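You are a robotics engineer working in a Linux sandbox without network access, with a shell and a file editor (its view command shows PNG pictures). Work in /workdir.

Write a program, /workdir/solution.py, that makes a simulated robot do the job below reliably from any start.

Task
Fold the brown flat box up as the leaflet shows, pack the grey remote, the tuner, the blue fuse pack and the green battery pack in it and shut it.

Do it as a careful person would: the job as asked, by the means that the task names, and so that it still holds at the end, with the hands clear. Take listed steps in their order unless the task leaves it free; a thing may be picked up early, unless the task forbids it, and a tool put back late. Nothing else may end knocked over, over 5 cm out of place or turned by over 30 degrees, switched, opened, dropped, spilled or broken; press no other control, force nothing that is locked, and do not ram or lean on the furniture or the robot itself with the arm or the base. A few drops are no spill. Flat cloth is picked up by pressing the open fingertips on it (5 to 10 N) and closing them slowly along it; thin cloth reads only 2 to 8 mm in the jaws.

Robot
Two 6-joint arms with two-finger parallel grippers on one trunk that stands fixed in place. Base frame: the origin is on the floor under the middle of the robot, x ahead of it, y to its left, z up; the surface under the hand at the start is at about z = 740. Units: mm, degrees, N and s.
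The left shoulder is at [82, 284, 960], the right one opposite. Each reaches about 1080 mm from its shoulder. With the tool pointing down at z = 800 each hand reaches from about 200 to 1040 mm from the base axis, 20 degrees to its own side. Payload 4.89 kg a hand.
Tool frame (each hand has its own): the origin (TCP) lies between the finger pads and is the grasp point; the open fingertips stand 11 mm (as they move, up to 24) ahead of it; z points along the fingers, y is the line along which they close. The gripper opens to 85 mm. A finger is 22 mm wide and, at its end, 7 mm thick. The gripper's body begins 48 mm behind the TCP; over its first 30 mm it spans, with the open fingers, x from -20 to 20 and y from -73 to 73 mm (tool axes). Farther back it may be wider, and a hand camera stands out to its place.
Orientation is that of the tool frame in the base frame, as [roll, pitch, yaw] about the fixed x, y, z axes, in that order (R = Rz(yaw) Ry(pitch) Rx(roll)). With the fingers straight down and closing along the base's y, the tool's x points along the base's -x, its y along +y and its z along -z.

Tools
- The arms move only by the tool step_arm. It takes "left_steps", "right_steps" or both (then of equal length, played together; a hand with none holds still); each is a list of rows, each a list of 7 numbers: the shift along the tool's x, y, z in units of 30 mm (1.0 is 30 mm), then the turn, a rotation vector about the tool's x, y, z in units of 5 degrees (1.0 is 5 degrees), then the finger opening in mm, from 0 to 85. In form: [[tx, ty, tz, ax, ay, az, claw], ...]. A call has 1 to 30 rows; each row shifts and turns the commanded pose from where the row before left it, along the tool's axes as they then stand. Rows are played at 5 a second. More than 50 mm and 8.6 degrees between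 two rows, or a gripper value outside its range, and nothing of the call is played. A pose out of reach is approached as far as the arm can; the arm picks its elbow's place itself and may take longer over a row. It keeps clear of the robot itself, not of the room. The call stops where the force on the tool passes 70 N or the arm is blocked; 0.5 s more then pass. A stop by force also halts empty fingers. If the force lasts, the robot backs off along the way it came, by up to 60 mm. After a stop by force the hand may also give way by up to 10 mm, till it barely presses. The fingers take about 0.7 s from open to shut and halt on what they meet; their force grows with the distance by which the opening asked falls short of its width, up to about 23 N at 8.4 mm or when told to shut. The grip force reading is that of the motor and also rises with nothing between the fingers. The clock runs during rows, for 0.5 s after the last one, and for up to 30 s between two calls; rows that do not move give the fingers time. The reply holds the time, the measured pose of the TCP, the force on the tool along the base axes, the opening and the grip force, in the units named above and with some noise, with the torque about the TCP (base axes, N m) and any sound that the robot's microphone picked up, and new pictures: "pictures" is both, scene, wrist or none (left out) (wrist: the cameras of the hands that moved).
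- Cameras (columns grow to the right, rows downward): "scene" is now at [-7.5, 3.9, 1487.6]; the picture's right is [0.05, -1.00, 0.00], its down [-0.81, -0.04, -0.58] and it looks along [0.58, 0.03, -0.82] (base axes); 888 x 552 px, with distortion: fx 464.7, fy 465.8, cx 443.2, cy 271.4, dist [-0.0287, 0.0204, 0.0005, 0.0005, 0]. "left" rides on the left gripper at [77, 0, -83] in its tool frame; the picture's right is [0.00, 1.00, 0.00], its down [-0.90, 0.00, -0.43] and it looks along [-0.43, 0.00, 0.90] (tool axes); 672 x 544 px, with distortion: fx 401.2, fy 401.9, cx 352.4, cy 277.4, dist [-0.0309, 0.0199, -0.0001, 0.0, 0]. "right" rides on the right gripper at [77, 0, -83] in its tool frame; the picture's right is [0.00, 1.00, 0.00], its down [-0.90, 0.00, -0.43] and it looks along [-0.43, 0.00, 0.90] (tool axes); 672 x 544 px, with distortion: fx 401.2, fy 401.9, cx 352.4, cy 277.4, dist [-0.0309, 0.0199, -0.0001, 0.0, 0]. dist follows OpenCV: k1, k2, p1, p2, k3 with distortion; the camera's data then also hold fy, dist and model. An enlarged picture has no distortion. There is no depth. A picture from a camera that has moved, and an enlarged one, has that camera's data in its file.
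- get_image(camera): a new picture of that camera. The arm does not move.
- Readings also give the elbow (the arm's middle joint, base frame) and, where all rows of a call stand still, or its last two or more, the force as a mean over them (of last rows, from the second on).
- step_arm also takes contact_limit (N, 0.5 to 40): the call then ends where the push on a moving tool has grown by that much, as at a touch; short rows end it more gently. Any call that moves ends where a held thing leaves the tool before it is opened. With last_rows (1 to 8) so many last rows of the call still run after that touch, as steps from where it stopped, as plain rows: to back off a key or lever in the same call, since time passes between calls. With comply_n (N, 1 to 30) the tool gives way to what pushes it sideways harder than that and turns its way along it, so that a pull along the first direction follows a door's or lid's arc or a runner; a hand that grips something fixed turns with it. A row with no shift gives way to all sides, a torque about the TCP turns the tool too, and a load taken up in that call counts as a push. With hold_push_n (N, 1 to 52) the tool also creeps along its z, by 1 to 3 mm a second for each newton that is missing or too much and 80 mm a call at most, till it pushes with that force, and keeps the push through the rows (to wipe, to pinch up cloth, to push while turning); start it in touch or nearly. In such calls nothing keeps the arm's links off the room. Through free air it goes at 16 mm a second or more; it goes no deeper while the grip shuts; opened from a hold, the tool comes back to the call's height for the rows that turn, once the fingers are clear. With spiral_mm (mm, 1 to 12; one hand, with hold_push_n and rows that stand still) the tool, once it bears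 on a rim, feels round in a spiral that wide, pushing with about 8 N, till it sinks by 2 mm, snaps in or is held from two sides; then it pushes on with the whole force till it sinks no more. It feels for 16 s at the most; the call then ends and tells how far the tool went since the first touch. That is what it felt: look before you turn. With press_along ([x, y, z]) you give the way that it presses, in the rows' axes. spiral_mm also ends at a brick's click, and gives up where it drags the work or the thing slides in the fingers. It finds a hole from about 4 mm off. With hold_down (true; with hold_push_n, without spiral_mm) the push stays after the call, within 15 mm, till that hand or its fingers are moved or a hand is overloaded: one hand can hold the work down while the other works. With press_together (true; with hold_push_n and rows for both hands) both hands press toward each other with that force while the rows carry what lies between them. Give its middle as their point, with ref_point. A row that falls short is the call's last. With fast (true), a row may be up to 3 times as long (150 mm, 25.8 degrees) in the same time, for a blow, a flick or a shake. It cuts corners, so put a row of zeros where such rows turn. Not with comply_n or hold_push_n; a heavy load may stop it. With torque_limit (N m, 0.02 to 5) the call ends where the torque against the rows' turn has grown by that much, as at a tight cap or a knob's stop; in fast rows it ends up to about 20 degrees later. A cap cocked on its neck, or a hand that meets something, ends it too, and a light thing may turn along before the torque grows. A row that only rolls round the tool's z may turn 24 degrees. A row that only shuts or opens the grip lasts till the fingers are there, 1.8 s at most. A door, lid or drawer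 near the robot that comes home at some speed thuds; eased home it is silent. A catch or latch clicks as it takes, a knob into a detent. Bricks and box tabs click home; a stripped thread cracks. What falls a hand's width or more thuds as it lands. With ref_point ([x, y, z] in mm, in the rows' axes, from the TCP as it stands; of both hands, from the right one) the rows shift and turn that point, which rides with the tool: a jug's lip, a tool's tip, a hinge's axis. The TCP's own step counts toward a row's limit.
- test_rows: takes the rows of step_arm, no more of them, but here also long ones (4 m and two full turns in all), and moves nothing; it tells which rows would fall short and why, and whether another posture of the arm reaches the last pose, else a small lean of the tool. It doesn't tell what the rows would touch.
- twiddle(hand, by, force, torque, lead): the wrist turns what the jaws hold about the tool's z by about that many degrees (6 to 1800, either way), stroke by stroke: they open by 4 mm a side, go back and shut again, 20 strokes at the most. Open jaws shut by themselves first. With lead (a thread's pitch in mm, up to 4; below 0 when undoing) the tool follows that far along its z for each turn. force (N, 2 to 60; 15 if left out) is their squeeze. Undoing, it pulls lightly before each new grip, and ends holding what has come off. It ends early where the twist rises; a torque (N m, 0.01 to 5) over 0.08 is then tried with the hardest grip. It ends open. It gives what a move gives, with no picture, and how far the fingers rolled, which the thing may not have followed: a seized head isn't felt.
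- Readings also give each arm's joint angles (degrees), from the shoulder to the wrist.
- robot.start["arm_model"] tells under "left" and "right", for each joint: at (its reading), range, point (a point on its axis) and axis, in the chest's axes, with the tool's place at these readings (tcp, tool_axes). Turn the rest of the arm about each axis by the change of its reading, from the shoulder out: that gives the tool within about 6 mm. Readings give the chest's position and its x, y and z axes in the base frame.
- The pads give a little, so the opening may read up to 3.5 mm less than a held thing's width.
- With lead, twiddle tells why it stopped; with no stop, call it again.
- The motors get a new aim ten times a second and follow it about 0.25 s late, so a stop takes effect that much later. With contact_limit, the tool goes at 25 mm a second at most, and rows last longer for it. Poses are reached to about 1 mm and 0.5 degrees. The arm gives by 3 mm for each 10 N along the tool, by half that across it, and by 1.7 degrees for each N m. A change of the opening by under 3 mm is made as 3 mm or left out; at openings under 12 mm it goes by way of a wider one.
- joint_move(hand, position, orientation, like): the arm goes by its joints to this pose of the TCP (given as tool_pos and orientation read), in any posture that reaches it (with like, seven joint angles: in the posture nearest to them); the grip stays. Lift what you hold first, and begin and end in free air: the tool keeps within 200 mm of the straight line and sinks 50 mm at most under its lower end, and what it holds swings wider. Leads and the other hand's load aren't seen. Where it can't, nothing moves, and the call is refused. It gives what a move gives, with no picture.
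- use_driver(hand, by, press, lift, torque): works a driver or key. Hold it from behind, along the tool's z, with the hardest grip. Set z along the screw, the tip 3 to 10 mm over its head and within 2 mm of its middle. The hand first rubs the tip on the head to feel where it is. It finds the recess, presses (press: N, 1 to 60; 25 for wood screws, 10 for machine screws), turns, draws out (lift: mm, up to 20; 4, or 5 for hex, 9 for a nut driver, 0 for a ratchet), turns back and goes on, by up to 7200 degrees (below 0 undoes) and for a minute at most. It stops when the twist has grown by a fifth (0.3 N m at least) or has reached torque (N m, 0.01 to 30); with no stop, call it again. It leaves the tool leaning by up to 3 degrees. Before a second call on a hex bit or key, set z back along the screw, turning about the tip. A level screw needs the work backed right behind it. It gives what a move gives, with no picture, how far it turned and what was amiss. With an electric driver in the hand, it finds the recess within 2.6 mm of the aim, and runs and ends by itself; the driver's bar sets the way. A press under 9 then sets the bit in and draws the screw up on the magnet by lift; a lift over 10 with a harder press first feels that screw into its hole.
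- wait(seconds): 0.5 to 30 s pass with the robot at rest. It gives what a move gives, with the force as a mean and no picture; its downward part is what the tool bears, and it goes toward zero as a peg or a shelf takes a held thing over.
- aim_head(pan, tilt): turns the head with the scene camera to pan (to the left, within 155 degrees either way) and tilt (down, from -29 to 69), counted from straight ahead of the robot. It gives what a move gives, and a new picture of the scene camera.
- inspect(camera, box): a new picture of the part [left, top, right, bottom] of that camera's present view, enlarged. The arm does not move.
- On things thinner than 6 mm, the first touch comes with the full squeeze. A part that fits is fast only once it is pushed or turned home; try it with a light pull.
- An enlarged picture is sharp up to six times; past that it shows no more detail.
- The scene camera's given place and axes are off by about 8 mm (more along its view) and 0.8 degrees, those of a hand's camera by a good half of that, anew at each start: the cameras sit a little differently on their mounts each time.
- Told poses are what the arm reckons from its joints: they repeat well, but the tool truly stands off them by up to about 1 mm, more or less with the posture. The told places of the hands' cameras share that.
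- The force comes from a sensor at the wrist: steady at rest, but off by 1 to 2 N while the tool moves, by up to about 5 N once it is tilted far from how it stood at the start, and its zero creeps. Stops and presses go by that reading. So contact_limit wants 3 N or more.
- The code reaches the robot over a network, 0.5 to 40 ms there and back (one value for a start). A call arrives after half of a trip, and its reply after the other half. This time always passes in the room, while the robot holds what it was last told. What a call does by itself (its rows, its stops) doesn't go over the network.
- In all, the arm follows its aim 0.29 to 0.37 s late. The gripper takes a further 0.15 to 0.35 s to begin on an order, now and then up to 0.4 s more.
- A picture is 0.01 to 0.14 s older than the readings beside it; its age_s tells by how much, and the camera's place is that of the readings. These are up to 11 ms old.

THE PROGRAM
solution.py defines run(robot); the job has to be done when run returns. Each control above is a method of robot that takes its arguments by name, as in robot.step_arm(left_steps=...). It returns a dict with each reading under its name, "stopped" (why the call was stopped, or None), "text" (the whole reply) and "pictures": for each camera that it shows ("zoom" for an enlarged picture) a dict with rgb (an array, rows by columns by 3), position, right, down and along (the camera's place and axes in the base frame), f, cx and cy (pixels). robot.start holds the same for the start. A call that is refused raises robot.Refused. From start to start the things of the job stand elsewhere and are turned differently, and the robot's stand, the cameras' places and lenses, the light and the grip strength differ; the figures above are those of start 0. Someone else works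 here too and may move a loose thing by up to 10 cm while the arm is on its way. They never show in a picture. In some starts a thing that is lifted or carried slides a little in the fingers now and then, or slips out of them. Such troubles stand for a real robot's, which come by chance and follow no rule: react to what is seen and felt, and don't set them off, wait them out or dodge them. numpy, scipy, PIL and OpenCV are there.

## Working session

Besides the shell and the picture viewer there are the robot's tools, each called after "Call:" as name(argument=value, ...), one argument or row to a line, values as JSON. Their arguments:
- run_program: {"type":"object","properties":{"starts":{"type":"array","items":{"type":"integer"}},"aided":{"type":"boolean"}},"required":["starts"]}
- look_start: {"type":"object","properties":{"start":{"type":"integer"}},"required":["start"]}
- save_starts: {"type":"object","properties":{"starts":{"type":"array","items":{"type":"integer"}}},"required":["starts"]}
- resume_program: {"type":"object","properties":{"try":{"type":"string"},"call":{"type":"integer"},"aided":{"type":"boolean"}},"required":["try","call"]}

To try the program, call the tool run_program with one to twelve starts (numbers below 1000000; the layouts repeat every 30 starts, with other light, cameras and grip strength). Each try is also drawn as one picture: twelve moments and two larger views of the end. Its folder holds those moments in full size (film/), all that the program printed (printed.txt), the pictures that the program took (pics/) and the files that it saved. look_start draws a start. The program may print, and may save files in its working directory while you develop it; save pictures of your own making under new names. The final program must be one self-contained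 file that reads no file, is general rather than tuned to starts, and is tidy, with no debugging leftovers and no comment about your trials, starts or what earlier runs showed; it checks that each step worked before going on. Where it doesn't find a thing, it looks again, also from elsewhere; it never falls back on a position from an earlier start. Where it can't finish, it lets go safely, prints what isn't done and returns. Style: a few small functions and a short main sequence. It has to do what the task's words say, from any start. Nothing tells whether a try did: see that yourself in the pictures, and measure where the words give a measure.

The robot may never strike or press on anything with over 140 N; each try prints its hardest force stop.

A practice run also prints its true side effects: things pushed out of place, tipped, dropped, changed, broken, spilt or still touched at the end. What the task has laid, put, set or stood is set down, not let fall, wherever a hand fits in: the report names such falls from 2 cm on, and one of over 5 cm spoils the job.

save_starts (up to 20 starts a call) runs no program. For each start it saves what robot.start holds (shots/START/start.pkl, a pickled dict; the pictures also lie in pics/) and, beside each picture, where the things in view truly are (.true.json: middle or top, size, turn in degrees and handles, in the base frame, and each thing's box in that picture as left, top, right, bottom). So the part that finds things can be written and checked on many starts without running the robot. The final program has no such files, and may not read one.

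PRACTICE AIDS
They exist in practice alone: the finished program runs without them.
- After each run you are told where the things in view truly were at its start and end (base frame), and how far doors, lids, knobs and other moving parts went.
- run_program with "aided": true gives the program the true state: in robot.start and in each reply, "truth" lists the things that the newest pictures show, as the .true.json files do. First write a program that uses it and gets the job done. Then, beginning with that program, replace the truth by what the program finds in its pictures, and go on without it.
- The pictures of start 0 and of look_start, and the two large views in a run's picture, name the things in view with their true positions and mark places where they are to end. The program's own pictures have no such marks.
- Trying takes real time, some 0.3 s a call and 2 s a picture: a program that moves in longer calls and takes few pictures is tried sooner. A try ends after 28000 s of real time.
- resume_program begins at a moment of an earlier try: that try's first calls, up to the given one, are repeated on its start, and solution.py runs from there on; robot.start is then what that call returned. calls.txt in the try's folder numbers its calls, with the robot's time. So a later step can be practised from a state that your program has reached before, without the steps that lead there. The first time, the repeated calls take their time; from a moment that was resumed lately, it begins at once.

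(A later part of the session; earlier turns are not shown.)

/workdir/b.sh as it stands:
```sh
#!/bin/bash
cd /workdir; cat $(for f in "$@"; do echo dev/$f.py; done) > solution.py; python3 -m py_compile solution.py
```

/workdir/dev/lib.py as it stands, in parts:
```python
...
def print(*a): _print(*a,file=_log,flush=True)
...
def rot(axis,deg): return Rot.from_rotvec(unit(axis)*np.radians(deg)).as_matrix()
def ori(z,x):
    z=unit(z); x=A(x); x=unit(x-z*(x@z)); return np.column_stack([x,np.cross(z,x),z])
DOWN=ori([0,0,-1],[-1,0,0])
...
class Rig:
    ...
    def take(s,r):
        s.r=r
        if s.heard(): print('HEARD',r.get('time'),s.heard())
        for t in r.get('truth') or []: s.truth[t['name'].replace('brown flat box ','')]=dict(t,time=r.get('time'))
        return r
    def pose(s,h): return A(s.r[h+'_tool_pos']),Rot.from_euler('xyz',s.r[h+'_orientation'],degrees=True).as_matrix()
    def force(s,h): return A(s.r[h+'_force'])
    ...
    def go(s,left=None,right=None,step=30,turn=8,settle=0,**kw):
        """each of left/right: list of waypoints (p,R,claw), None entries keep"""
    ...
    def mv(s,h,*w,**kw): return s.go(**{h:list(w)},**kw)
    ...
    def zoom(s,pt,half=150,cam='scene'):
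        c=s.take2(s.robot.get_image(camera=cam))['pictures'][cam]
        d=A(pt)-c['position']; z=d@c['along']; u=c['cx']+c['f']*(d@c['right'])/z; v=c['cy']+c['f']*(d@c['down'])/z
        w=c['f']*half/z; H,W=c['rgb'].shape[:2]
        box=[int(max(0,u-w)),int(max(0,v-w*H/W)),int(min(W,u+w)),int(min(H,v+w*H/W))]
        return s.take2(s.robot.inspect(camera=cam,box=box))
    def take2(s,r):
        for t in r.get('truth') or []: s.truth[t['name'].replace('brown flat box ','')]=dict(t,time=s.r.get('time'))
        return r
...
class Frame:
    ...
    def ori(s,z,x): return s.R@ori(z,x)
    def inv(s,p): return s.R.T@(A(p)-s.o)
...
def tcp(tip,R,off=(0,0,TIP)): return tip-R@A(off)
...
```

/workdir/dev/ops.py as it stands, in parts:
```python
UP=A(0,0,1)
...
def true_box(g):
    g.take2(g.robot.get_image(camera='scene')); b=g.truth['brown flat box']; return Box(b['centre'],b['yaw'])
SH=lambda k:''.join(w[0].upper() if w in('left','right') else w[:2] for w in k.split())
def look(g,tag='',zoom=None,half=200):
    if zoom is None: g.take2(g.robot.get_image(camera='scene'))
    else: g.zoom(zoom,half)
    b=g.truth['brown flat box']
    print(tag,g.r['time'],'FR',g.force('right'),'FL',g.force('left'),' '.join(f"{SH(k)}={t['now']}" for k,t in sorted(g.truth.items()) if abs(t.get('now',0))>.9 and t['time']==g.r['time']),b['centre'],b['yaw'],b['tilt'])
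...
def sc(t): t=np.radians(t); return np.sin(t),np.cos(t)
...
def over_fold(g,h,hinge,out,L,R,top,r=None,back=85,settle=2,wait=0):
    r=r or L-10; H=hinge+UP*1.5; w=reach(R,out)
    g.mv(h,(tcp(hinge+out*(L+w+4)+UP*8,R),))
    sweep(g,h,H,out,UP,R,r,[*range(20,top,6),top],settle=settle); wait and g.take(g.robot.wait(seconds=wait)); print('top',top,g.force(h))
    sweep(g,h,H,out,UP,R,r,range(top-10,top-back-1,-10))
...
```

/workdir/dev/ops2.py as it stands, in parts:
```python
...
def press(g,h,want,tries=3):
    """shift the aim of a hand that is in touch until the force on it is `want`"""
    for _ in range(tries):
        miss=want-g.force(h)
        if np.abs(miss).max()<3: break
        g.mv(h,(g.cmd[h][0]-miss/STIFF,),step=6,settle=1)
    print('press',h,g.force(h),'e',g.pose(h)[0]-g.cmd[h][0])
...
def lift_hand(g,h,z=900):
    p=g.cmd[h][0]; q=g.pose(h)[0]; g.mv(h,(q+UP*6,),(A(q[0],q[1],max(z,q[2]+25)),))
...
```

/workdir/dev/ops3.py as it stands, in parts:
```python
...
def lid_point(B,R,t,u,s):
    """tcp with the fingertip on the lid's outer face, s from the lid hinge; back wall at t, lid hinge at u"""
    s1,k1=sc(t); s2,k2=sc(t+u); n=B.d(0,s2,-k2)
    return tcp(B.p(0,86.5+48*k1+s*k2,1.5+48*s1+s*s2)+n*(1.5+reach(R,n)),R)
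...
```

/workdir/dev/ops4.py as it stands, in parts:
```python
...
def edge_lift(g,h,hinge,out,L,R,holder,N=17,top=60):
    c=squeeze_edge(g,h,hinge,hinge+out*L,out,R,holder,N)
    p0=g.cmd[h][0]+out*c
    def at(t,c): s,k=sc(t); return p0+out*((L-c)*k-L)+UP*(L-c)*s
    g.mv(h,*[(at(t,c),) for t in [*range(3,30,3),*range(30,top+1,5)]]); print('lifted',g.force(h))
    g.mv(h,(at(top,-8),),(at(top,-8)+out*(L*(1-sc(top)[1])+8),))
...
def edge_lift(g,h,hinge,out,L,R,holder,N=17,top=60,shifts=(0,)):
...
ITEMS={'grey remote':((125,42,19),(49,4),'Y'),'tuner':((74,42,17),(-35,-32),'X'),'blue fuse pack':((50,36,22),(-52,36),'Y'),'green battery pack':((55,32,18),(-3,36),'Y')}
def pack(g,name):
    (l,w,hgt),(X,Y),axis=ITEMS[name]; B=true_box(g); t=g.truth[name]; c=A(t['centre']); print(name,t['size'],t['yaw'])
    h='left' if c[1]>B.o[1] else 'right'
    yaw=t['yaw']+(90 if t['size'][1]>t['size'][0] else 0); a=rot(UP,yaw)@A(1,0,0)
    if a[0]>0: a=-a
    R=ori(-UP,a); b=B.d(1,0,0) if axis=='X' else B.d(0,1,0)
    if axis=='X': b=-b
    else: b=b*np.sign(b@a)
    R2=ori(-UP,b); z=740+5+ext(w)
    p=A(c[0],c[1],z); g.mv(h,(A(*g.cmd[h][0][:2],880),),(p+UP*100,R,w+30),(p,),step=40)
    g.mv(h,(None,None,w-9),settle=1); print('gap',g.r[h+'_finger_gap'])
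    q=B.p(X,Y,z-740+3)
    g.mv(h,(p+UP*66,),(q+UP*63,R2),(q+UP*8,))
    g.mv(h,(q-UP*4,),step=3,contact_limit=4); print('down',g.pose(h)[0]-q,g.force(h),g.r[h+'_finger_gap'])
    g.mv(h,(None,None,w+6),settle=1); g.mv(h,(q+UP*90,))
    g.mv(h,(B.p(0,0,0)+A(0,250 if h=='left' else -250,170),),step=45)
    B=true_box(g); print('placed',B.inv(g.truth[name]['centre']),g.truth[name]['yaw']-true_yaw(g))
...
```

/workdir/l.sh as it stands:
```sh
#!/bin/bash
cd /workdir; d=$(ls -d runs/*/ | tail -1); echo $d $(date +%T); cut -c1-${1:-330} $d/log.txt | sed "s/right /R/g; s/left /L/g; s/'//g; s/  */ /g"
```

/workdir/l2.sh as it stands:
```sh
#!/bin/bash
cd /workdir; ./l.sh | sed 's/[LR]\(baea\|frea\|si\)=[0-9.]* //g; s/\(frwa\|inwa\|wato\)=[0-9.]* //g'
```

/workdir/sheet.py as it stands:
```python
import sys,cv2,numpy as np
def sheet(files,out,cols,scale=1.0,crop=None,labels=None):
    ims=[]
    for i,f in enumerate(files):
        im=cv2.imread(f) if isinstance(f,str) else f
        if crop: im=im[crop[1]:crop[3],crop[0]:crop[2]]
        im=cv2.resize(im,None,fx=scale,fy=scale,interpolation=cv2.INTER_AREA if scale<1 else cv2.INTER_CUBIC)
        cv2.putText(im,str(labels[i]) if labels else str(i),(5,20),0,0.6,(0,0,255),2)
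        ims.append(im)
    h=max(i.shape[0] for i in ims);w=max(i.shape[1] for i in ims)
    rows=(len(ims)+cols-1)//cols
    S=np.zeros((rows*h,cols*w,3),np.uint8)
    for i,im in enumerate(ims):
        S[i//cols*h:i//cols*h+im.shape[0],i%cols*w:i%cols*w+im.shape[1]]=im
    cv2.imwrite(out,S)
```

View /workdir/pics/s.png

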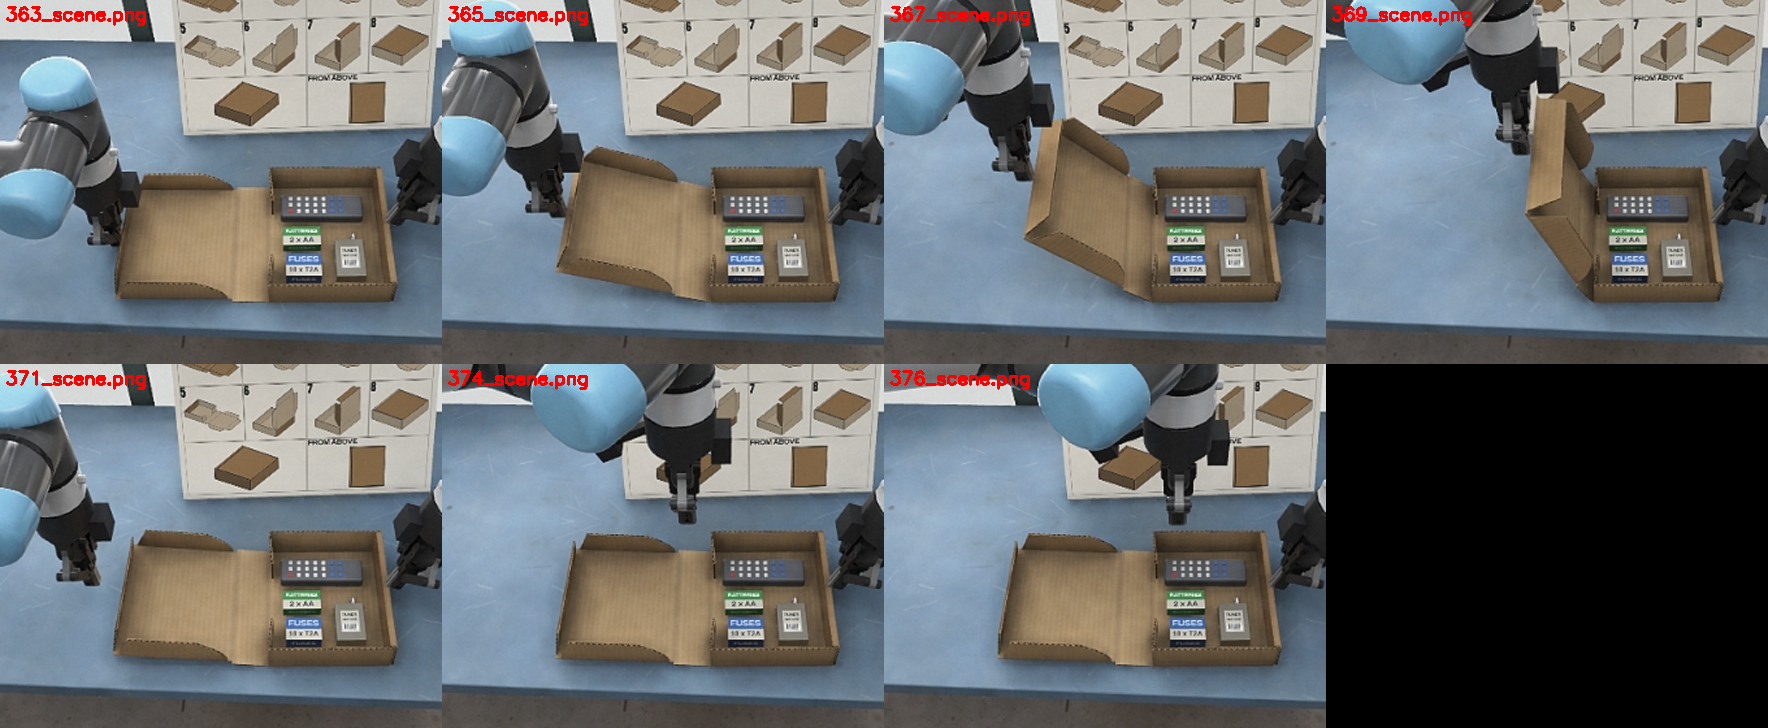

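```bash
cd /workdir; cat >> dev/ops4.py <<'EOF'
def swing(g,h,H,out,N,stops,dbg=True):
    """carry a panel round the hinge H (as a TCP point) by friction, keeping a push N toward the hinge"""
    ax=np.cross(out,UP); t0=0
    for t in stops:
        d=rot(ax,t0)@out
        for _ in range(6):
            f=g.force(h)@d
            if abs(f-N)<N*.25: break
            g.mv(h,(g.cmd[h][0]-d*np.clip((N-f)/3,-3,3),),settle=1)
        v=g.cmd[h][0]-H
        g.mv(h,*[(H+rot(ax,a-t0)@v,) for a in np.linspace(t0,t,int(abs(t-t0)/4)+2)[1:]],settle=1); t0=t
        if dbg: look(g,f'{t}')
def shut(g,B):
    F,L=B.F,B.L
    RH=B.ori([0,0.55,-1],[0,-1,0]); RY=B.ori([0,0,-1],[0,1,0]); out=B.d(0,1,0)
    lean=lambda a: B.ori([0,-sc(a)[0],-sc(a)[1]],[0,1,0])
    p=tcp(B.p(0,-90,50),RH)
    g.go(**{F:(p+UP*60,RH,0),L:(tcp(B.p(0,320,110),RY),RY,0)}); g.mv(F,(p+UP*8,)); g.mv(F,(p-UP*4,),step=4,settle=1); press(g,F,UP*25-out*5); look(g,'held',B.p(0,-60,50),120)
    e=tcp(B.p(0,299.1+11,1.5),RY); g.mv(L,(e+out*8+UP*20,),(e+out*8,),(e+out*3,),settle=1)
    swing(g,L,tcp(B.p(0,86.5+11,1.5),RY),out,8,(10,25,45))
    g.mv(L,*[(lid_point(B,lean(a),t,0,s),lean(a)) for t,s,a in ((52,163,0),(58,155,3),(64,147,8),(70,140,14),(77,135,20),(84,130,26),(90,130,30))],step=15); look(g,'up',B.p(0,50,100),250)
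    R=lean(30)
    for u in (20,35,45,55,65,72,78,84,88):
        g.mv(L,(lid_point(B,R,90,u,130),),step=8,settle=1); look(g,f'u{u}',B.p(0,-20,50) if u in (45,72,88) else None,170)
        if np.linalg.norm(g.force(L))>25: break
    for d in (4,8,12):
        if np.linalg.norm(g.force(L))>35: break
        g.mv(L,(lid_point(B,R,90,90,130)-UP*d,),step=3,settle=1); look(g,f'press{d}')
    g.go(**{L:[(g.pose(L)[0]+UP*10,),(g.pose(L)[0]+UP*100+out*150,)],F:[(g.cmd[F][0],),(g.pose(F)[0]+UP*100-out*100,)]}); g.take(g.robot.wait(seconds=3)); look(g,'end',B.p(0,0,30),170)
EOF
./b.sh lib ops ops2 ops3 ops4 e9
```

```text
(no output)
```

Call:
resume_program(
  try="031_start0",
  call=300,
  aided=true,
)

```text
start 0: the program ran to its end; ended at 522 s after 55 calls; force stops 0; side effects: none; picture: runs/033_start0/film.png
truly, at the start (base frame, mm): brown flat box middle [499.0, -30.0, 741.0], turned 4.0 degrees; grey remote middle [445.0, -311.0, 749.0], turned -52.0 degrees; brown flat box inside top [499.0, -28.0, 743.0], turned 4.0 degrees; tuner middle [598.0, -258.0, 748.0], turned -133.0 degrees; blue fuse pack middle [585.0, 486.0, 751.0], turned -156.0 degrees; green battery pack middle [593.0, 410.0, 749.0], turned -44.0 degrees; brown flat box wall top middle [509.0, -168.0, 741.0], turned to -0.0 degrees (shut 90.0, open 0.0); brown flat box inner wall middle [511.0, -194.0, 741.0], turned to -0.0 degrees (shut 90.0, open 0.0); brown flat box front wall middle [507.0, -140.0, 741.0], turned to -0.0 degrees (shut 90.0, open 0.0); brown flat box right front ear middle [632.0, -133.0, 741.0], turned to -0.0 degrees (shut 90.0, open 0.0); brown flat box left front ear middle [382.0, -151.0, 741.0], turned to -0.0 degrees (shut 90.0,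 open 0.0); brown flat box right side middle [624.0, -20.0, 741.0], turned to 0.0 degrees (shut 90.0, open 0.0); brown flat box right lid wing middle [598.0, 198.0, 741.0], turned to 0.0 degrees (shut 90.0, open 0.0); brown flat box lid flap middle [475.0, 287.0, 741.0], turned to 0.0 degrees (shut 90.0, open 0.0); brown flat box left side middle [373.0, -39.0, 741.0], turned to 0.0 degrees (shut 90.0, open 0.0); brown flat box back wall middle [491.0, 81.0, 741.0], turned to -0.0 degrees (shut 90.0, open 0.0)
truly, at the end (base frame, mm): brown flat box middle [500.0, -36.0, 741.0], turned 3.0 degrees; grey remote middle [552.0, -29.0, 752.0], turned 2.0 degrees; brown flat box inside top [500.0, -35.0, 743.0], turned 3.0 degrees; tuner middle [468.0, -70.0, 751.0], turned -87.0 degrees; blue fuse pack middle [444.0, -4.0, 754.0], turned -88.0 degrees; green battery pack middle [496.0, 0.0, 752.0], turned -87.0 degrees; brown flat box lid middle [496.0, 56.0, 858.0], turned to 54.6 degrees (shut 90.0, open 0.0); brown flat box lid flap middle [498.0, 15.0, 927.0], turned to 97.3 degrees (shut 90.0, open 0.0); brown flat box right lid wing middle [593.0, 42.0, 855.0], turned to 93.5 degrees (shut 90.0, open 0.0); brown flat box left lid wing middle [401.0, 33.0, 855.0], turned to 92.5 degrees (shut 90.0, open 0.0); brown flat box back wall middle [496.0, 65.0, 761.0], turned to 52.2 degrees (shut 90.0, open 0.0); brown flat box right back ear middle [571.0, 51.0, 766.0], turned to 88.8 degrees (shut 90.0, open 0.0); brown flat box left back ear middle [422.0, 44.0, 766.0], turned to 89.1 degrees (shut 90.0, open 0.0); brown flat box wall top middle [504.0, -120.0, 790.0], turned to 89.1 degrees (shut 90.0, open 0.0); brown flat box front wall middle [505.0, -123.0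, 766.0], turned to 89.4 degrees (shut 90.0, open 0.0); brown flat box inner wall middle [504.0, -116.0, 766.0], turned to 90.1 degrees (shut 90.0, open 0.0)
truly, parts that move: brown flat box wall top turns from 90 (shut) to 0 (open) degrees: -0 at the start, -0 to 89.2 on the way, 89.1 at the end; brown flat box inner wall turns from 90 (shut) to 0 (open) degrees: -0 at the start, -0 to 90.1 on the way, 90.1 at the end; brown flat box front wall turns from 90 (shut) to 0 (open) degrees: -0 at the start, -0 to 90.5 on the way, 89.4 at the end; brown flat box right front ear turns from 90 (shut) to 0 (open) degrees: -0 at the start, -0 to 90 on the way, 89.8 at the end; brown flat box left front ear turns from 90 (shut) to 0 (open) degrees: -0 at the start, -0 to 90 on the way, 89.8 at the end; brown flat box right side turns from 90 (shut) to 0 (open) degrees: 0 at the start, 0 to 89.6 on the way, 89.6 at the end; brown flat box right lid wing turns from 90 (shut) to 0 (open) degrees: 0 at the start, 0 to 93.7 on the way, 93.5 at the end; brown flat box lid flap turns from 90 (shut) to 0 (open) degrees: 0 at the start, 0 to 97.7 on the way, 97.3 at the end
```

```bash
cd /workdir; ./l2.sh; d=$(ls -d runs/*/ | tail -1); python3 -c "
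import glob,sys
from sheet import sheet
f=sorted(glob.glob('$d/pics/*zoom.png'))[-6:]; sheet(f,'pics/s.png',3,0.65)"
```

```text
runs/033_start0/ 20:58:25
press R[-0.8 -2. 23.6] e [ 2.3 -1.8 9. ]
held 482.8 FR [-0.8 -2. 23.6] FL [0.3 0. 1. ] Lliwi=92.6 lifl=97.6 Rliwi=93.7 [501.0, -36.0, 741.0] 3.0 0
10 489.3 FR [-0.8 -2.1 23.7] FL [1.3 4.8 0.8] Lliwi=92.5 lifl=97.6 Rliwi=93.7 [501.0, -36.0, 741.0] 3.0 0
25 492.1 FR [-0.3 -1.9 23. ] FL [0.2 3.1 1.3] Lliwi=92.5 lifl=97.6 Rliwi=93.7 [501.0, -37.0, 741.0] 3.0 0
45 495.2 FR [-0.8 -2.1 23.8] FL [-0.2 1.4 0. ] Lliwi=92.5 li=3.8 lifl=97.6 Rliwi=93.7 [500.0, -37.0, 741.0] 3.0 0
up 498.7 FR [-1. -2.2 24. ] FL [-0.1 1. 0.7] Lliwi=92.5 li=8.3 lifl=97.6 Rliwi=93.6 [500.0, -36.0, 741.0] 3.0 0
u20 500.8 FR [-0.8 -2.2 23.8] FL [ 0.7 1.7 -0.2] Lliwi=92.5 li=19.2 lifl=97.6 Rliwi=93.6 [500.0, -36.0, 742.0] 3.0 0
u35 502.7 FR [-1. -2.1 23.4] FL [-0.1 1.3 0.5] Lliwi=92.5 li=34.3 lifl=97.6 Rliwi=93.6 [500.0, -36.0, 741.0] 3.0 0
u45 504.4 FR [-1.2 -2. 23.7] FL [-0.1 1.8 0.9] Lliwi=92.5 li=44.3 lifl=97.6 Rliwi=93.6 [500.0, -36.0, 741.0] 3.0 0
u55 506.1 FR [-0.6 -2. 23.3] FL [0.5 0.9 0.9] Lliwi=92.5 li=54.4 lifl=97.6 Rliwi=93.6 [500.0, -36.0, 741.0] 3.0 0
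u65 507.6 FR [-0.6 -1.9 23.9] FL [0.7 1.2 1.2] Lliwi=92.5 li=64.7 lifl=97.6 Rliwi=93.6 [500.0, -36.0, 741.0] 3.0 0
u72 508.9 FR [-0.9 -1.9 23.8] FL [0.1 0.7 1. ] Lliwi=92.5 li=71.4 lifl=97.6 Rliwi=93.6 [500.0, -36.0, 741.0] 3.0 0
u78 510.2 FR [-0.8 -1.8 23.4] FL [ 0.5 -0.1 1.1] Lliwi=92.5 li=77.7 lifl=97.7 Rliwi=93.6 [500.0, -36.0, 741.0] 3.0 0
u84 511.4 FR [-0.8 -2. 23.7] FL [0.5 0.8 1.2] Lliwi=92.5 li=83.8 lifl=97.5 Rliwi=93.6 [500.0, -36.0, 741.0] 3.0 0
u88 512.7 FR [-0.9 -1.9 23.3] FL [0.7 0.1 1.2] Lliwi=92.5 li=87.9 lifl=97.4 Rliwi=93.6 [500.0, -36.0, 741.0] 3.0 0
press4 514.2 FR [-1. -2.5 23.8] FL [0.5 1.1 3.1] Lliwi=92.5 li=91.5 lifl=97.4 Rliwi=93.6 [500.0, -36.0, 741.0] 3.0 0
press8 515.5 FR [-0.5 -2.1 23.3] FL [-0.4 0.3 9.3] Lliwi=92.5 li=91.9 lifl=97.4 Rliwi=93.6 [500.0, -36.0, 741.0] 3.0 0
press12 516.8 FR [ 0. -3. 22.9] FL [-2.4 1.3 18.1] Lliwi=92.5 li=91.9 lifl=97.6 Rliwi=93.6 [500.0, -36.0, 741.0] 3.0 0
end 522.4 FR [-1.8 0.6 -0.9] FL [ 0.3 -0.4 0.1] bawa=52.2 Lliwi=92.5 li=54.6 lifl=97.3 Rliwi=93.5 [500.0, -36.0, 741.0] 3.0 0
```

View /workdir/pics/s.png

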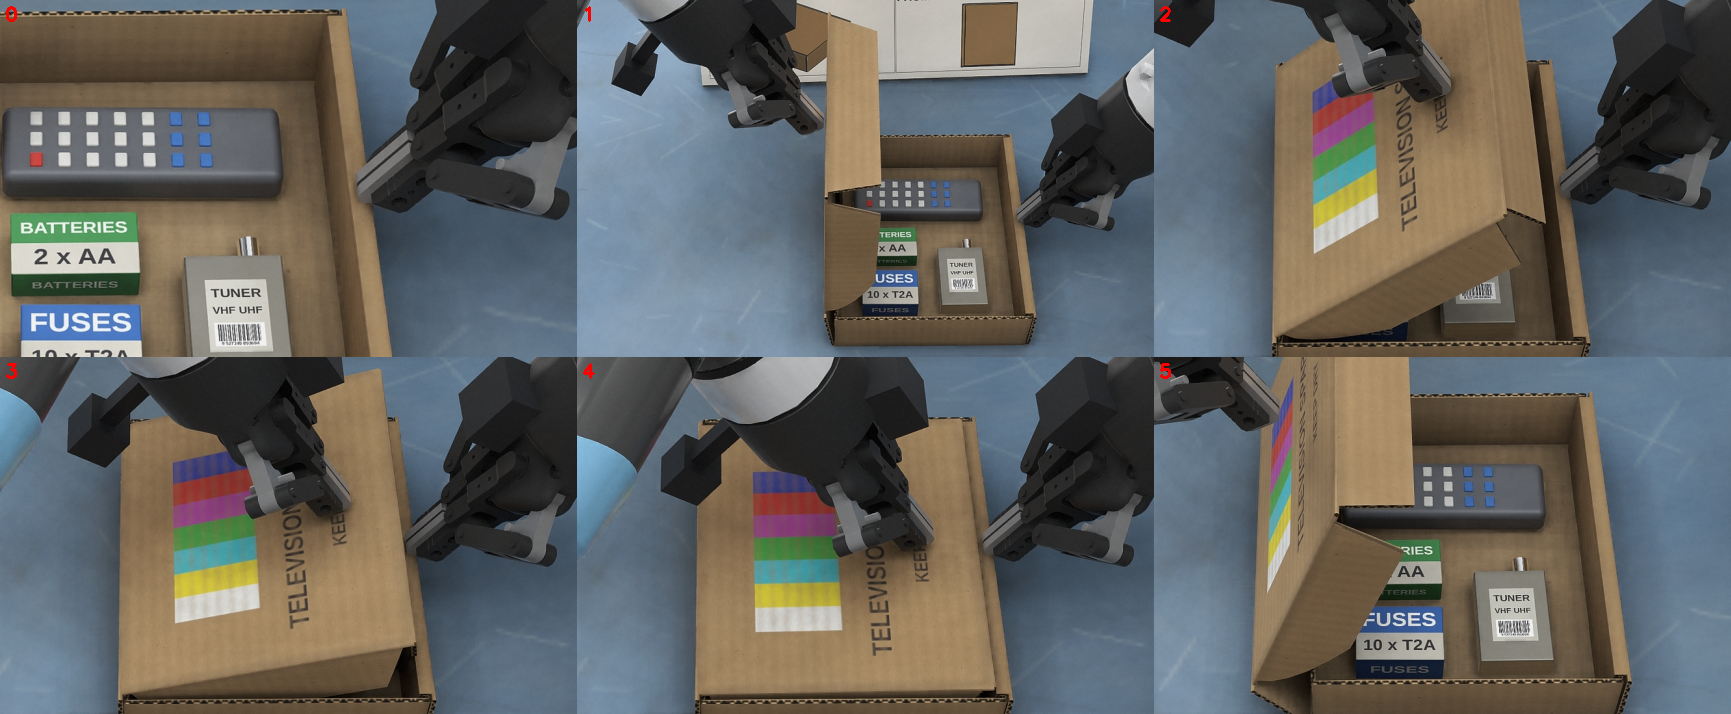

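```bash
cd /workdir; tail -12 runs/033_start0/calls.txt; cat > dev/e10.py <<'EOF'
def rep(g,B,tag):
    g.take2(g.robot.get_image(camera='scene')); g.take2(g.robot.get_image(camera='left'))
    print(tag,g.r['time'],'FL',g.force('left'),'FR',g.force('right'),*[(SH(k),t.get('now'),B.inv(t['centre'])) for k,t in g.truth.items() if k in('lid','lid flap','back wall','wall top','left lid wing') and t['time']==g.r['time']])
def run(robot):
    g=Rig(robot); B=true_box(g); F,L=B.F,B.L; out=B.d(0,1,0)
    g.mv(F,(g.cmd[F][0]-UP*7,),settle=1); press(g,F,UP*25-out*4)
    rep(g,B,'start')
    for want in (UP*15,UP*15+out*5,UP*20+out*9,UP*30+out*5,UP*45+out*5,UP*45+out*15):
        press(g,L,want); rep(g,B,'p')
    press(g,L,UP*8); rep(g,B,'light')
    for k in range(4):
        g.mv(L,(g.cmd[L][0]+UP*4,),settle=2); rep(g,B,'up')
EOF
./b.sh lib ops ops2 ops3 ops4 e10
```

```text
344 512.7 s get_image
345 512.7 s inspect
346 514.2 s step_arm
347 514.2 s get_image
348 515.5 s step_arm
349 515.5 s get_image
350 516.8 s step_arm
351 516.8 s get_image
352 518.9 s step_arm
353 522.4 s wait
354 522.4 s get_image
355 522.4 s inspect
```

Call:
resume_program(
  try="033_start0",
  call=347,
  aided=true,
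)

```text
start 0: the program ran to its end; ended at 538 s after 46 calls; force stops 0; side effects: flat box front is still touched; flat box roll is still touched; flat box lid is still touched; picture: runs/034_start0/film.png
truly, at the start (base frame, mm): brown flat box middle [499.0, -30.0, 741.0], turned 4.0 degrees; grey remote middle [445.0, -311.0, 749.0], turned -52.0 degrees; brown flat box inside top [499.0, -28.0, 743.0], turned 4.0 degrees; tuner middle [598.0, -258.0, 748.0], turned -133.0 degrees; blue fuse pack middle [585.0, 486.0, 751.0], turned -156.0 degrees; green battery pack middle [593.0, 410.0, 749.0], turned -44.0 degrees; brown flat box wall top middle [509.0, -168.0, 741.0], turned to -0.0 degrees (shut 90.0, open 0.0); brown flat box inner wall middle [511.0, -194.0, 741.0], turned to -0.0 degrees (shut 90.0, open 0.0); brown flat box front wall middle [507.0, -140.0, 741.0], turned to -0.0 degrees (shut 90.0, open 0.0); brown flat box right front ear middle [632.0, -133.0, 741.0], turned to -0.0 degrees (shut 90.0, open 0.0); brown flat box left front ear middle [382.0, -151.0, 741.0], turned to -0.0 degrees (shut 90.0, open 0.0); brown flat box right side middle [624.0, -20.0, 741.0], turned to 0.0 degrees (shut 90.0, open 0.0); brown flat box right lid wing middle [598.0, 198.0, 741.0], turned to 0.0 degrees (shut 90.0, open 0.0); brown flat box lid flap middle [475.0, 287.0, 741.0], turned to 0.0 degrees (shut 90.0, open 0.0); brown flat box left side middle [373.0, -39.0, 741.0], turned to 0.0 degrees (shut 90.0, open 0.0); brown flat box back wall middle [491.0, 81.0, 741.0], turned to -0.0 degrees (shut 90.0, open 0.0)
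truly, at the end (base frame, mm): brown flat box middle [500.0, -36.0, 741.0], turned 3.0 degrees; brown flat box wall top middle [504.0, -119.0, 790.0], turned to 89.1 degrees (shut 90.0, open 0.0); brown flat box lid flap middle [504.0, -110.0, 779.0], turned to 97.4 degrees (shut 90.0, open 0.0); brown flat box front wall middle [504.0, -123.0, 766.0], turned to 90.5 degrees (shut 90.0, open 0.0); brown flat box lid middle [500.0, -31.0, 794.0], turned to 87.5 degrees (shut 90.0, open 0.0); brown flat box left lid wing middle [404.0, -39.0, 776.0], turned to 92.5 degrees (shut 90.0, open 0.0); brown flat box right lid wing middle [596.0, -30.0, 776.0], turned to 93.6 degrees (shut 90.0, open 0.0); brown flat box left side middle [399.0, -41.0, 766.0], turned to 89.7 degrees (shut 90.0, open 0.0); brown flat box right side middle [602.0, -31.0, 766.0], turned to 89.7 degrees (shut 90.0, open 0.0); brown flat box back wall middle [496.0, 50.0, 766.0], turned to 89.4 degrees (shut 90.0, open 0.0); leaflet middle [818.0, 3.0, 873.0], turned -85.0 degrees
truly, parts that move: brown flat box wall top turns from 90 (shut) to 0 (open) degrees: -0 at the start, -0 to 89.2 on the way, 89.1 at the end; brown flat box inner wall turns from 90 (shut) to 0 (open) degrees: -0 at the start, -0 to 90 on the way, 90 at the end; brown flat box front wall turns from 90 (shut) to 0 (open) degrees: -0 at the start, -0 to 90.5 on the way, 90.5 at the end; brown flat box right front ear turns from 90 (shut) to 0 (open) degrees: -0 at the start, -0 to 90 on the way, 90 at the end; brown flat box left front ear turns from 90 (shut) to 0 (open) degrees: -0 at the start, -0 to -0 on the way, -0 at the end; brown flat box right side turns from 90 (shut) to 0 (open) degrees: 0 at the start, 0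 to 89.7 on the way, 89.7 at the end; brown flat box right lid wing turns from 90 (shut) to 0 (open) degrees: 0 at the start, 0 to 93.7 on the way, 93.6 at the end; brown flat box lid flap turns from 90 (shut) to 0 (open) degrees: 0 at the start, 0 to 101.9 on the way, 97.4 at the end
```

```bash
cd /workdir; ./l.sh 400 | sed 's/array//g'
```

```text
runs/034_start0/ 21:01:37
press R[ 1.4 -4.4 25.5] e [ 0.4 -0.2 0.2]
start 517.5 FL [0. 0. 1.4] FR [ 1.4 -4.4 25.5] (wato, 89.1, ([ -0.3, -83.1, 50. ])) (li, 91.9, ([ 0.2, 4. , 46. ])) (lifl, 97.4, ([ 0.1, -74.1, 24. ])) (Lliwi, 92.5, ([-96., 2., 28.])) (bawa, 90.4, ([ 0.5, 86.1, 26. ]))
press L[-1.8 0.9 13.7] e [-0.1 -0.2 5. ]
p 519.7 FL [-1.8 0.9 13.7] FR [ 2.3 -4.4 24.4] (wato, 89.1, ([ -0.3, -83.1, 50. ])) (li, 92.0, ([ 0.2, 4. , 46. ])) (lifl, 97.5, ([ 0.2, -73.1, 23. ])) (Lliwi, 92.5, ([-96., 2., 27.])) (bawa, 90.5, ([ 0.5, 86.1, 26. ]))
press L[-2.5 3.9 16.1] e [0.3 0.6 5.3]
p 520.8 FL [-2.5 3.9 16.1] FR [ 2.1 -4.2 24.5] (wato, 89.1, ([ -0.3, -83.1, 50. ])) (li, 92.0, ([ 0.2, 4. , 46. ])) (lifl, 97.7, ([ 0.2, -73.1, 23. ])) (Lliwi, 92.5, ([-96., 2., 27.])) (bawa, 90.5, ([ 0.5, 86.1, 26. ]))
press L[-1.1 6.7 18.2] e [0.6 1.5 6.7]
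p 521.9 FL [-1.1 6.7 18.2] FR [ 2.1 -5.1 24.7] (wato, 89.1, ([ -0.3, -83.1, 50. ])) (li, 91.8, ([ 0.2, 4. , 46. ])) (lifl, 98.1, ([ 0.2, -73.1, 23. ])) (Lliwi, 92.5, ([-96., 2., 27.])) (bawa, 90.7, ([ 0.5, 86.1, 26. ]))
press L[-3.2 7.7 29.5] e [ 1.2 1.3 11.5]
p 524.0 FL [-3.2 7.7 29.5] FR [ 2.9 -5.2 23.9] (wato, 89.1, ([ -0.3, -83.1, 50. ])) (li, 91.8, ([ 0.2, 4. , 46. ])) (lifl, 98.7, ([ 0.2, -73.1, 23. ])) (Lliwi, 92.5, ([-96., 2., 27.])) (bawa, 90.7, ([ 0.5, 86.1, 26. ]))
press L[-2.8 5.9 42.2] e [ 2.2 0.7 18.1]
p 526.2 FL [-2.8 5.9 42.2] FR [ 3.4 -5.4 23.7] (wato, 89.1, ([ -0.3, -83.1, 50. ])) (li, 91.9, ([ 0.2, 4. , 46. ])) (lifl, 99.6, ([ 0.2, -73.1, 23. ])) (Lliwi, 92.5, ([-96., 2., 27.])) (bawa, 90.7, ([ 0.5, 86.1, 26. ]))
press L[-1.8 14.2 44.9] e [ 2.9 4. 19. ]
p 529.4 FL [-1.8 14.2 44.9] FR [ 3.1 -5.6 23.6] (wato, 89.1, ([ -0.3, -83.1, 50. ])) (li, 91.8, ([ 0.2, 4. , 46. ])) (lifl, 101.2, ([ 0.2, -72.1, 23. ])) (Lliwi, 92.5, ([-96., 2., 27.])) (bawa, 90.8, ([ 0.5, 86.1, 26. ]))
press L[4.7 0.3 8.4] e [1.2 0.1 2.7]
light 533.0 FL [4.7 0.3 8.4] FR [ 1.2 -4.4 25. ] (wato, 89.1, ([ -0.3, -83.1, 50. ])) (li, 92.0, ([ 0.2, 4. , 46. ])) (lifl, 101.9, ([ 0.2, -72.1, 23. ])) (Lliwi, 92.5, ([-96., 2., 27.])) (bawa, 90.6, ([ 0.5, 86.1, 26. ]))
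up 534.4 FL [ 0.9 -0.1 1.1] FR [ 1.3 -4.2 25.5] (wato, 89.1, ([ -0.3, -83.1, 50. ])) (li, 92.0, ([ 0.2, 4. , 46. ])) (lifl, 101.1, ([ 0.2, -72.1, 23. ])) (Lliwi, 92.5, ([-96., 2., 27.])) (bawa, 90.6, ([ 0.5, 86.1, 26. ]))
up 535.6 FL [0.8 0. 0.2] FR [ 1.4 -4.2 25.4] (wato, 89.1, ([ -0.3, -83.1, 50. ])) (li, 90.7, ([ 0.3, 5. , 48. ])) (lifl, 97.4, ([ 0.1, -74.1, 28. ])) (Lliwi, 92.5, ([-96., 2., 30.])) (bawa, 90.0, ([ 0.5, 86.1, 26. ]))
up 537.0 FL [0.2 0.2 0.4] FR [ 1.4 -4.2 25.4] (wato, 89.1, ([ -0.3, -83.1, 50. ])) (li, 89.0, ([ 0.3, 5. , 51. ])) (lifl, 97.4, ([ 0.1, -74.1, 34. ])) (Lliwi, 92.5, ([-96., 2., 33.])) (bawa, 89.7, ([ 0.5, 86.1, 26. ]))
up 538.3 FL [0.6 0.4 0.2] FR [ 1.2 -4.1 25.9] (wato, 89.1, ([ -0.3, -83.1, 50. ])) (li, 87.5, ([ 0.3, 5. , 54. ])) (lifl, 97.4, ([ 0.1, -74.1, 39. ])) (Lliwi, 92.5, ([-96., 2., 36.])) (bawa, 89.4, ([ 0.5, 86.1, 26. ]))
```

```bash
cd /workdir; grep -n " 369\.3" runs/031_start0/calls.txt; cat >> dev/ops4.py <<'EOF'
def flap_point(B,R,e,phi,r):
    """tcp with the fingertip's corner on the flap's outer face; lid e above shut, flap at phi"""
    s,k=sc(e); s2,k2=sc(phi-e); n=B.d(0,-s2,k2)
    q=B.p(0,86.5-163*k-r*k2,49.5+163*s-r*s2)+n*1.5
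    return tcp(q+R[:,0]*11,R)
def lid_down(g,B):
    F,L=B.F,B.L
    RH=B.ori([0,0.55,-1],[0,-1,0]); RY=B.ori([0,0,-1],[0,1,0]); out=B.d(0,1,0)
    lean=lambda a: B.ori([0,-sc(a)[0],-sc(a)[1]],[0,1,0])
    p=tcp(B.p(0,-90,50),RH)
    g.go(**{F:(p+UP*60,RH,0),L:(tcp(B.p(0,350,110),RY),RY,0)}); g.mv(F,(p+UP*8,)); g.mv(F,(p-UP*4,),step=4,settle=1); press(g,F,UP*25-out*5); look(g,'held')
    e=tcp(B.p(0,299.1+11,1.5),RY); g.mv(L,(e+out*38+UP*20,),(e+out*38,),(e+out*20,),(e+out*10,),(e+out*3,),settle=1); look(g,'at')
    swing(g,L,tcp(B.p(0,86.5+11,1.5),RY),out,9,(10,25,45))
    g.mv(L,*[(lid_point(B,lean(a),t,0,s),lean(a)) for t,s,a in ((52,163,0),(58,155,3),(64,147,8),(70,137,14),(77,125,20),(84,115,27),(90,105,34))],step=15); look(g,'up')
    g.mv(L,*[(lid_point(B,lean(34),90,u,105),) for u in range(10,66,5)],settle=1); look(g,'ajar',B.p(0,-20,50),170)
EOF
cat > dev/e11.py <<'EOF'
def run(robot):
    g=Rig(robot); B=true_box(g); F,L=B.F,B.L
    RY=B.ori([0,0,-1],[0,1,0]); H=B.p(0,297.6,0); o=B.d(0,1,0)
    g.mv(F,(g.cmd[F][0]-UP*12,),step=4,settle=1); press(g,F,UP*48)
    edge_lift(g,L,H,o,39.2,RY,F); over_fold(g,L,H,o,39.2,RY,98,back=60); lift_hand(g,L,850); look(g,'flap')
    lift_hand(g,F,870)
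    g.go(**{L:(B.p(0,260,170),),F:(B.p(0,-250,170),DOWN)},step=45)
    for name in ITEMS: pack(g,name)
    B=true_box(g); lid_down(g,B)
EOF
sed -i 's/g.mv(h,(p+UP\*66,),(q+UP\*63,R2),(q+UP\*8,))/g.mv(h,(p+UP*66,),(q+UP*63,R2),(q+UP*8,),settle=3); print("weight",g.force(h))/' dev/ops4.py
./b.sh lib ops ops2 ops3 ops4 e11
```

```text
241:241 369.3 s step_arm
242:242 369.3 s get_image
```

Call:
resume_program(
  try="031_start0",
  call=242,
  aided=true,
)

```text
start 0: the program ran to its end; ended at 502 s after 83 calls; force stops 2, the hardest at 104 N; side effects: flat box front is still touched; flat box roll is still touched; flat box lid is still touched; picture: runs/035_start0/film.png
truly, at the start (base frame, mm): brown flat box middle [499.0, -30.0, 741.0], turned 4.0 degrees; grey remote middle [445.0, -311.0, 749.0], turned -52.0 degrees; brown flat box inside top [499.0, -28.0, 743.0], turned 4.0 degrees; tuner middle [598.0, -258.0, 748.0], turned -133.0 degrees; blue fuse pack middle [585.0, 486.0, 751.0], turned -156.0 degrees; green battery pack middle [593.0, 410.0, 749.0], turned -44.0 degrees; brown flat box wall top middle [509.0, -168.0, 741.0], turned to -0.0 degrees (shut 90.0, open 0.0); brown flat box inner wall middle [511.0, -194.0, 741.0], turned to -0.0 degrees (shut 90.0, open 0.0); brown flat box front wall middle [507.0, -140.0, 741.0], turned to -0.0 degrees (shut 90.0, open 0.0); brown flat box right front ear middle [632.0, -133.0, 741.0], turned to -0.0 degrees (shut 90.0, open 0.0); brown flat box left front ear middle [382.0, -151.0, 741.0], turned to -0.0 degrees (shut 90.0, open 0.0); brown flat box right side middle [624.0, -20.0, 741.0], turned to 0.0 degrees (shut 90.0, open 0.0); brown flat box right lid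 wing middle [598.0, 198.0, 741.0], turned to 0.0 degrees (shut 90.0, open 0.0); brown flat box lid flap middle [475.0, 287.0, 741.0], turned to 0.0 degrees (shut 90.0, open 0.0); brown flat box left side middle [373.0, -39.0, 741.0], turned to 0.0 degrees (shut 90.0, open 0.0); brown flat box back wall middle [491.0, 81.0, 741.0], turned to -0.0 degrees (shut 90.0, open 0.0)
truly, at the end (base frame, mm): brown flat box middle [505.0, -40.0, 741.0], turned 1.0 degrees; grey remote middle [556.0, -35.0, 752.0], turned 1.0 degrees; brown flat box inside top [505.0, -39.0, 743.0], turned 1.0 degrees; tuner middle [469.0, -73.0, 751.0], turned -90.0 degrees; blue fuse pack middle [448.0, -7.0, 754.0], turned -89.0 degrees; brown flat box wall top middle [506.0, -123.0, 790.0], turned to 89.0 degrees (shut 90.0, open 0.0); brown flat box lid middle [505.0, 1.0, 847.0], turned to 58.0 degrees (shut 90.0, open 0.0); brown flat box front wall middle [506.0, -127.0, 766.0], turned to 89.8 degrees (shut 90.0, open 0.0); brown flat box inner wall middle [506.0, -120.0, 766.0], turned to 90.2 degrees (shut 90.0, open 0.0); brown flat box lid flap middle [505.0, -72.0, 916.0], turned to 12.4 degrees (shut 90.0, open 0.0); brown flat box right front ear middle [578.0, -123.0, 765.0], turned to 89.6 degrees (shut 90.0, open 0.0); brown flat box left front ear middle [434.0, -124.0, 765.0], turned to 89.6 degrees (shut 90.0, open 0.0); brown flat box left lid wing middle [409.0, -16.0, 836.0], turned to 94.3 degrees (shut 90.0, open 0.0); brown flat box right lid wing middle [600.0, -14.0, 836.0], turned to 94.4 degrees (shut 90.0, open 0.0); brown flat box back wall middle [504.0, 52.0, 765.0], turned to 76.2 degrees (shut 90.0, open 0.0); brown flat box right side middle [606.0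, -39.0, 766.0], turned to 90.2 degrees (shut 90.0, open 0.0)
truly, parts that move: brown flat box wall top turns from 90 (shut) to 0 (open) degrees: -0 at the start, -0 to 89.2 on the way, 89 at the end; brown flat box inner wall turns from 90 (shut) to 0 (open) degrees: -0 at the start, -0 to 90.2 on the way, 90.2 at the end; brown flat box front wall turns from 90 (shut) to 0 (open) degrees: -0 at the start, -0 to 90.5 on the way, 89.8 at the end; brown flat box right front ear turns from 90 (shut) to 0 (open) degrees: -0 at the start, -0 to 90 on the way, 89.6 at the end; brown flat box left front ear turns from 90 (shut) to 0 (open) degrees: -0 at the start, -0 to 90 on the way, 89.6 at the end; brown flat box right side turns from 90 (shut) to 0 (open) degrees: 0 at the start, 0 to 90.2 on the way, 90.2 at the end; brown flat box right lid wing turns from 90 (shut) to 0 (open) degrees: 0 at the start, 0 to 165.5 on the way, 94.4 at the end; brown flat box lid flap turns from 90 (shut) to 0 (open) degrees: 0 at the start, 0 to 95.9 on the way, 12.4 at the end
```

```bash
cd /workdir; ./l2.sh | sed 's/[LR]liwi=[0-9.]* //g'; d=$(ls -d runs/*/ | tail -1); tail -2 $d/calls.txt; cp $(ls $d/pics/*zoom.png | tail -1) pics/s.png
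```

```text
runs/035_start0/ 21:09:04
STOP stopped in row 4 (Rhand): the force on the tool passed its limit 
press R[-3.5 -0.9 45.6] e [ 3.2 1. 20.9]
press R[-1.3 -6.6 48.1] e [ 4.2 -0.6 21.5]
card top 743.2 [-0.4 -1. 8.8]
touch 0.7 z 2.1 f [-0.2 3.2 0.3] off -0.3
edge -0.0 z 0.2 f [-2.4 20.6 7.9] c 5.0 holder [-1.2 -6.9 47.9]
lifted [-3.9 14.5 15. ]
top 98 [-0.3 5.4 -0.1]
flap 400.4 FR [-1.2 -6.1 47.9] FL [-0.1 0.1 0. ] bawa=1.1 lifl=47.8 [503.0, -36.0, 743.0] 3.0 1
grey remote [42.0, 125.0, 19.0] -52.0
gap 41.9
weight [0.7 0. 0.1]
down [ 0.5 1.1 -1.5] [0.9 0.1 0.6] 41.9
placed [49.3 4.4 12. ] 0.0
tuner [42.0, 74.0, 17.0] -133.0
gap 41.9
weight [0.2 1.1 0.3]
down [-0.5 -0.3 0.9] [0.3 0.9 0.8] 41.9
placed [-36.7 -32.1 11. ] -91.0
blue fuse pack [50.0, 36.0, 22.0] -156.0
gap 35.3
weight [-0.2 0.1 1.1]
down [ 0. -0. 0.8] [0.1 0.6 1.5] 35.3
placed [-52.3 34.8 14. ] -90.0
green battery pack [55.0, 32.0, 18.0] -44.0
gap 32.0
weight [0.1 0.4 0.7]
down [-0.8 -0.4 0.6] [0.3 0. 1.2] 32.0
placed [-3.2 34.2 12. ] -90.0
press R[-1.8 -1.2 23.2] e [ 2.3 -1.9 9. ]
held 483.7 FR [-1.8 -1.2 23.2] FL [ 0.4 -0.3 1. ] lifl=47.8 [502.0, -36.0, 741.0] 3.0 0
at 485.9 FR [-1.2 -4.1 23.2] FL [0.2 3.8 3.2] li=-1.2 lifl=83.1 [502.0, -36.0, 741.0] 3.0 0
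10 491.7 FR [-1.6 -4.6 22.9] FL [0.5 9. 1.4] li=-1.0 lifl=81.1 [502.0, -36.0, 741.0] 3.0 0
25 493.4 FR [-1.3 -5.3 23.1] FL [-0.4 9.6 3.8] li=1.9 lifl=65.6 [502.0, -36.0, 741.0] 3.0 0
45 495.5 FR [-1.2 -5. 22.7] FL [-0.9 7.8 6.7] li=6.2 lifl=44.3 [502.0, -36.0, 741.0] 3.0 0
up 499.0 FR [-1.6 -5. 23.1] FL [0.6 0.9 0.1] li=53.3 lifl=12.1 [502.0, -36.0, 741.0] 3.0 0
STOP stopped in row 11 (Lhand): the force on the tool passed its limit 
ajar 501.5 FR [-4.8 -0.8 5.2] FL [-0.9 -0.1 -2.2] bawa=76.2 li=58.0 lifl=12.4 [505.0, -40.0, 741.0] 1.0 0
324 501.5 s get_image
325 501.5 s inspect
```

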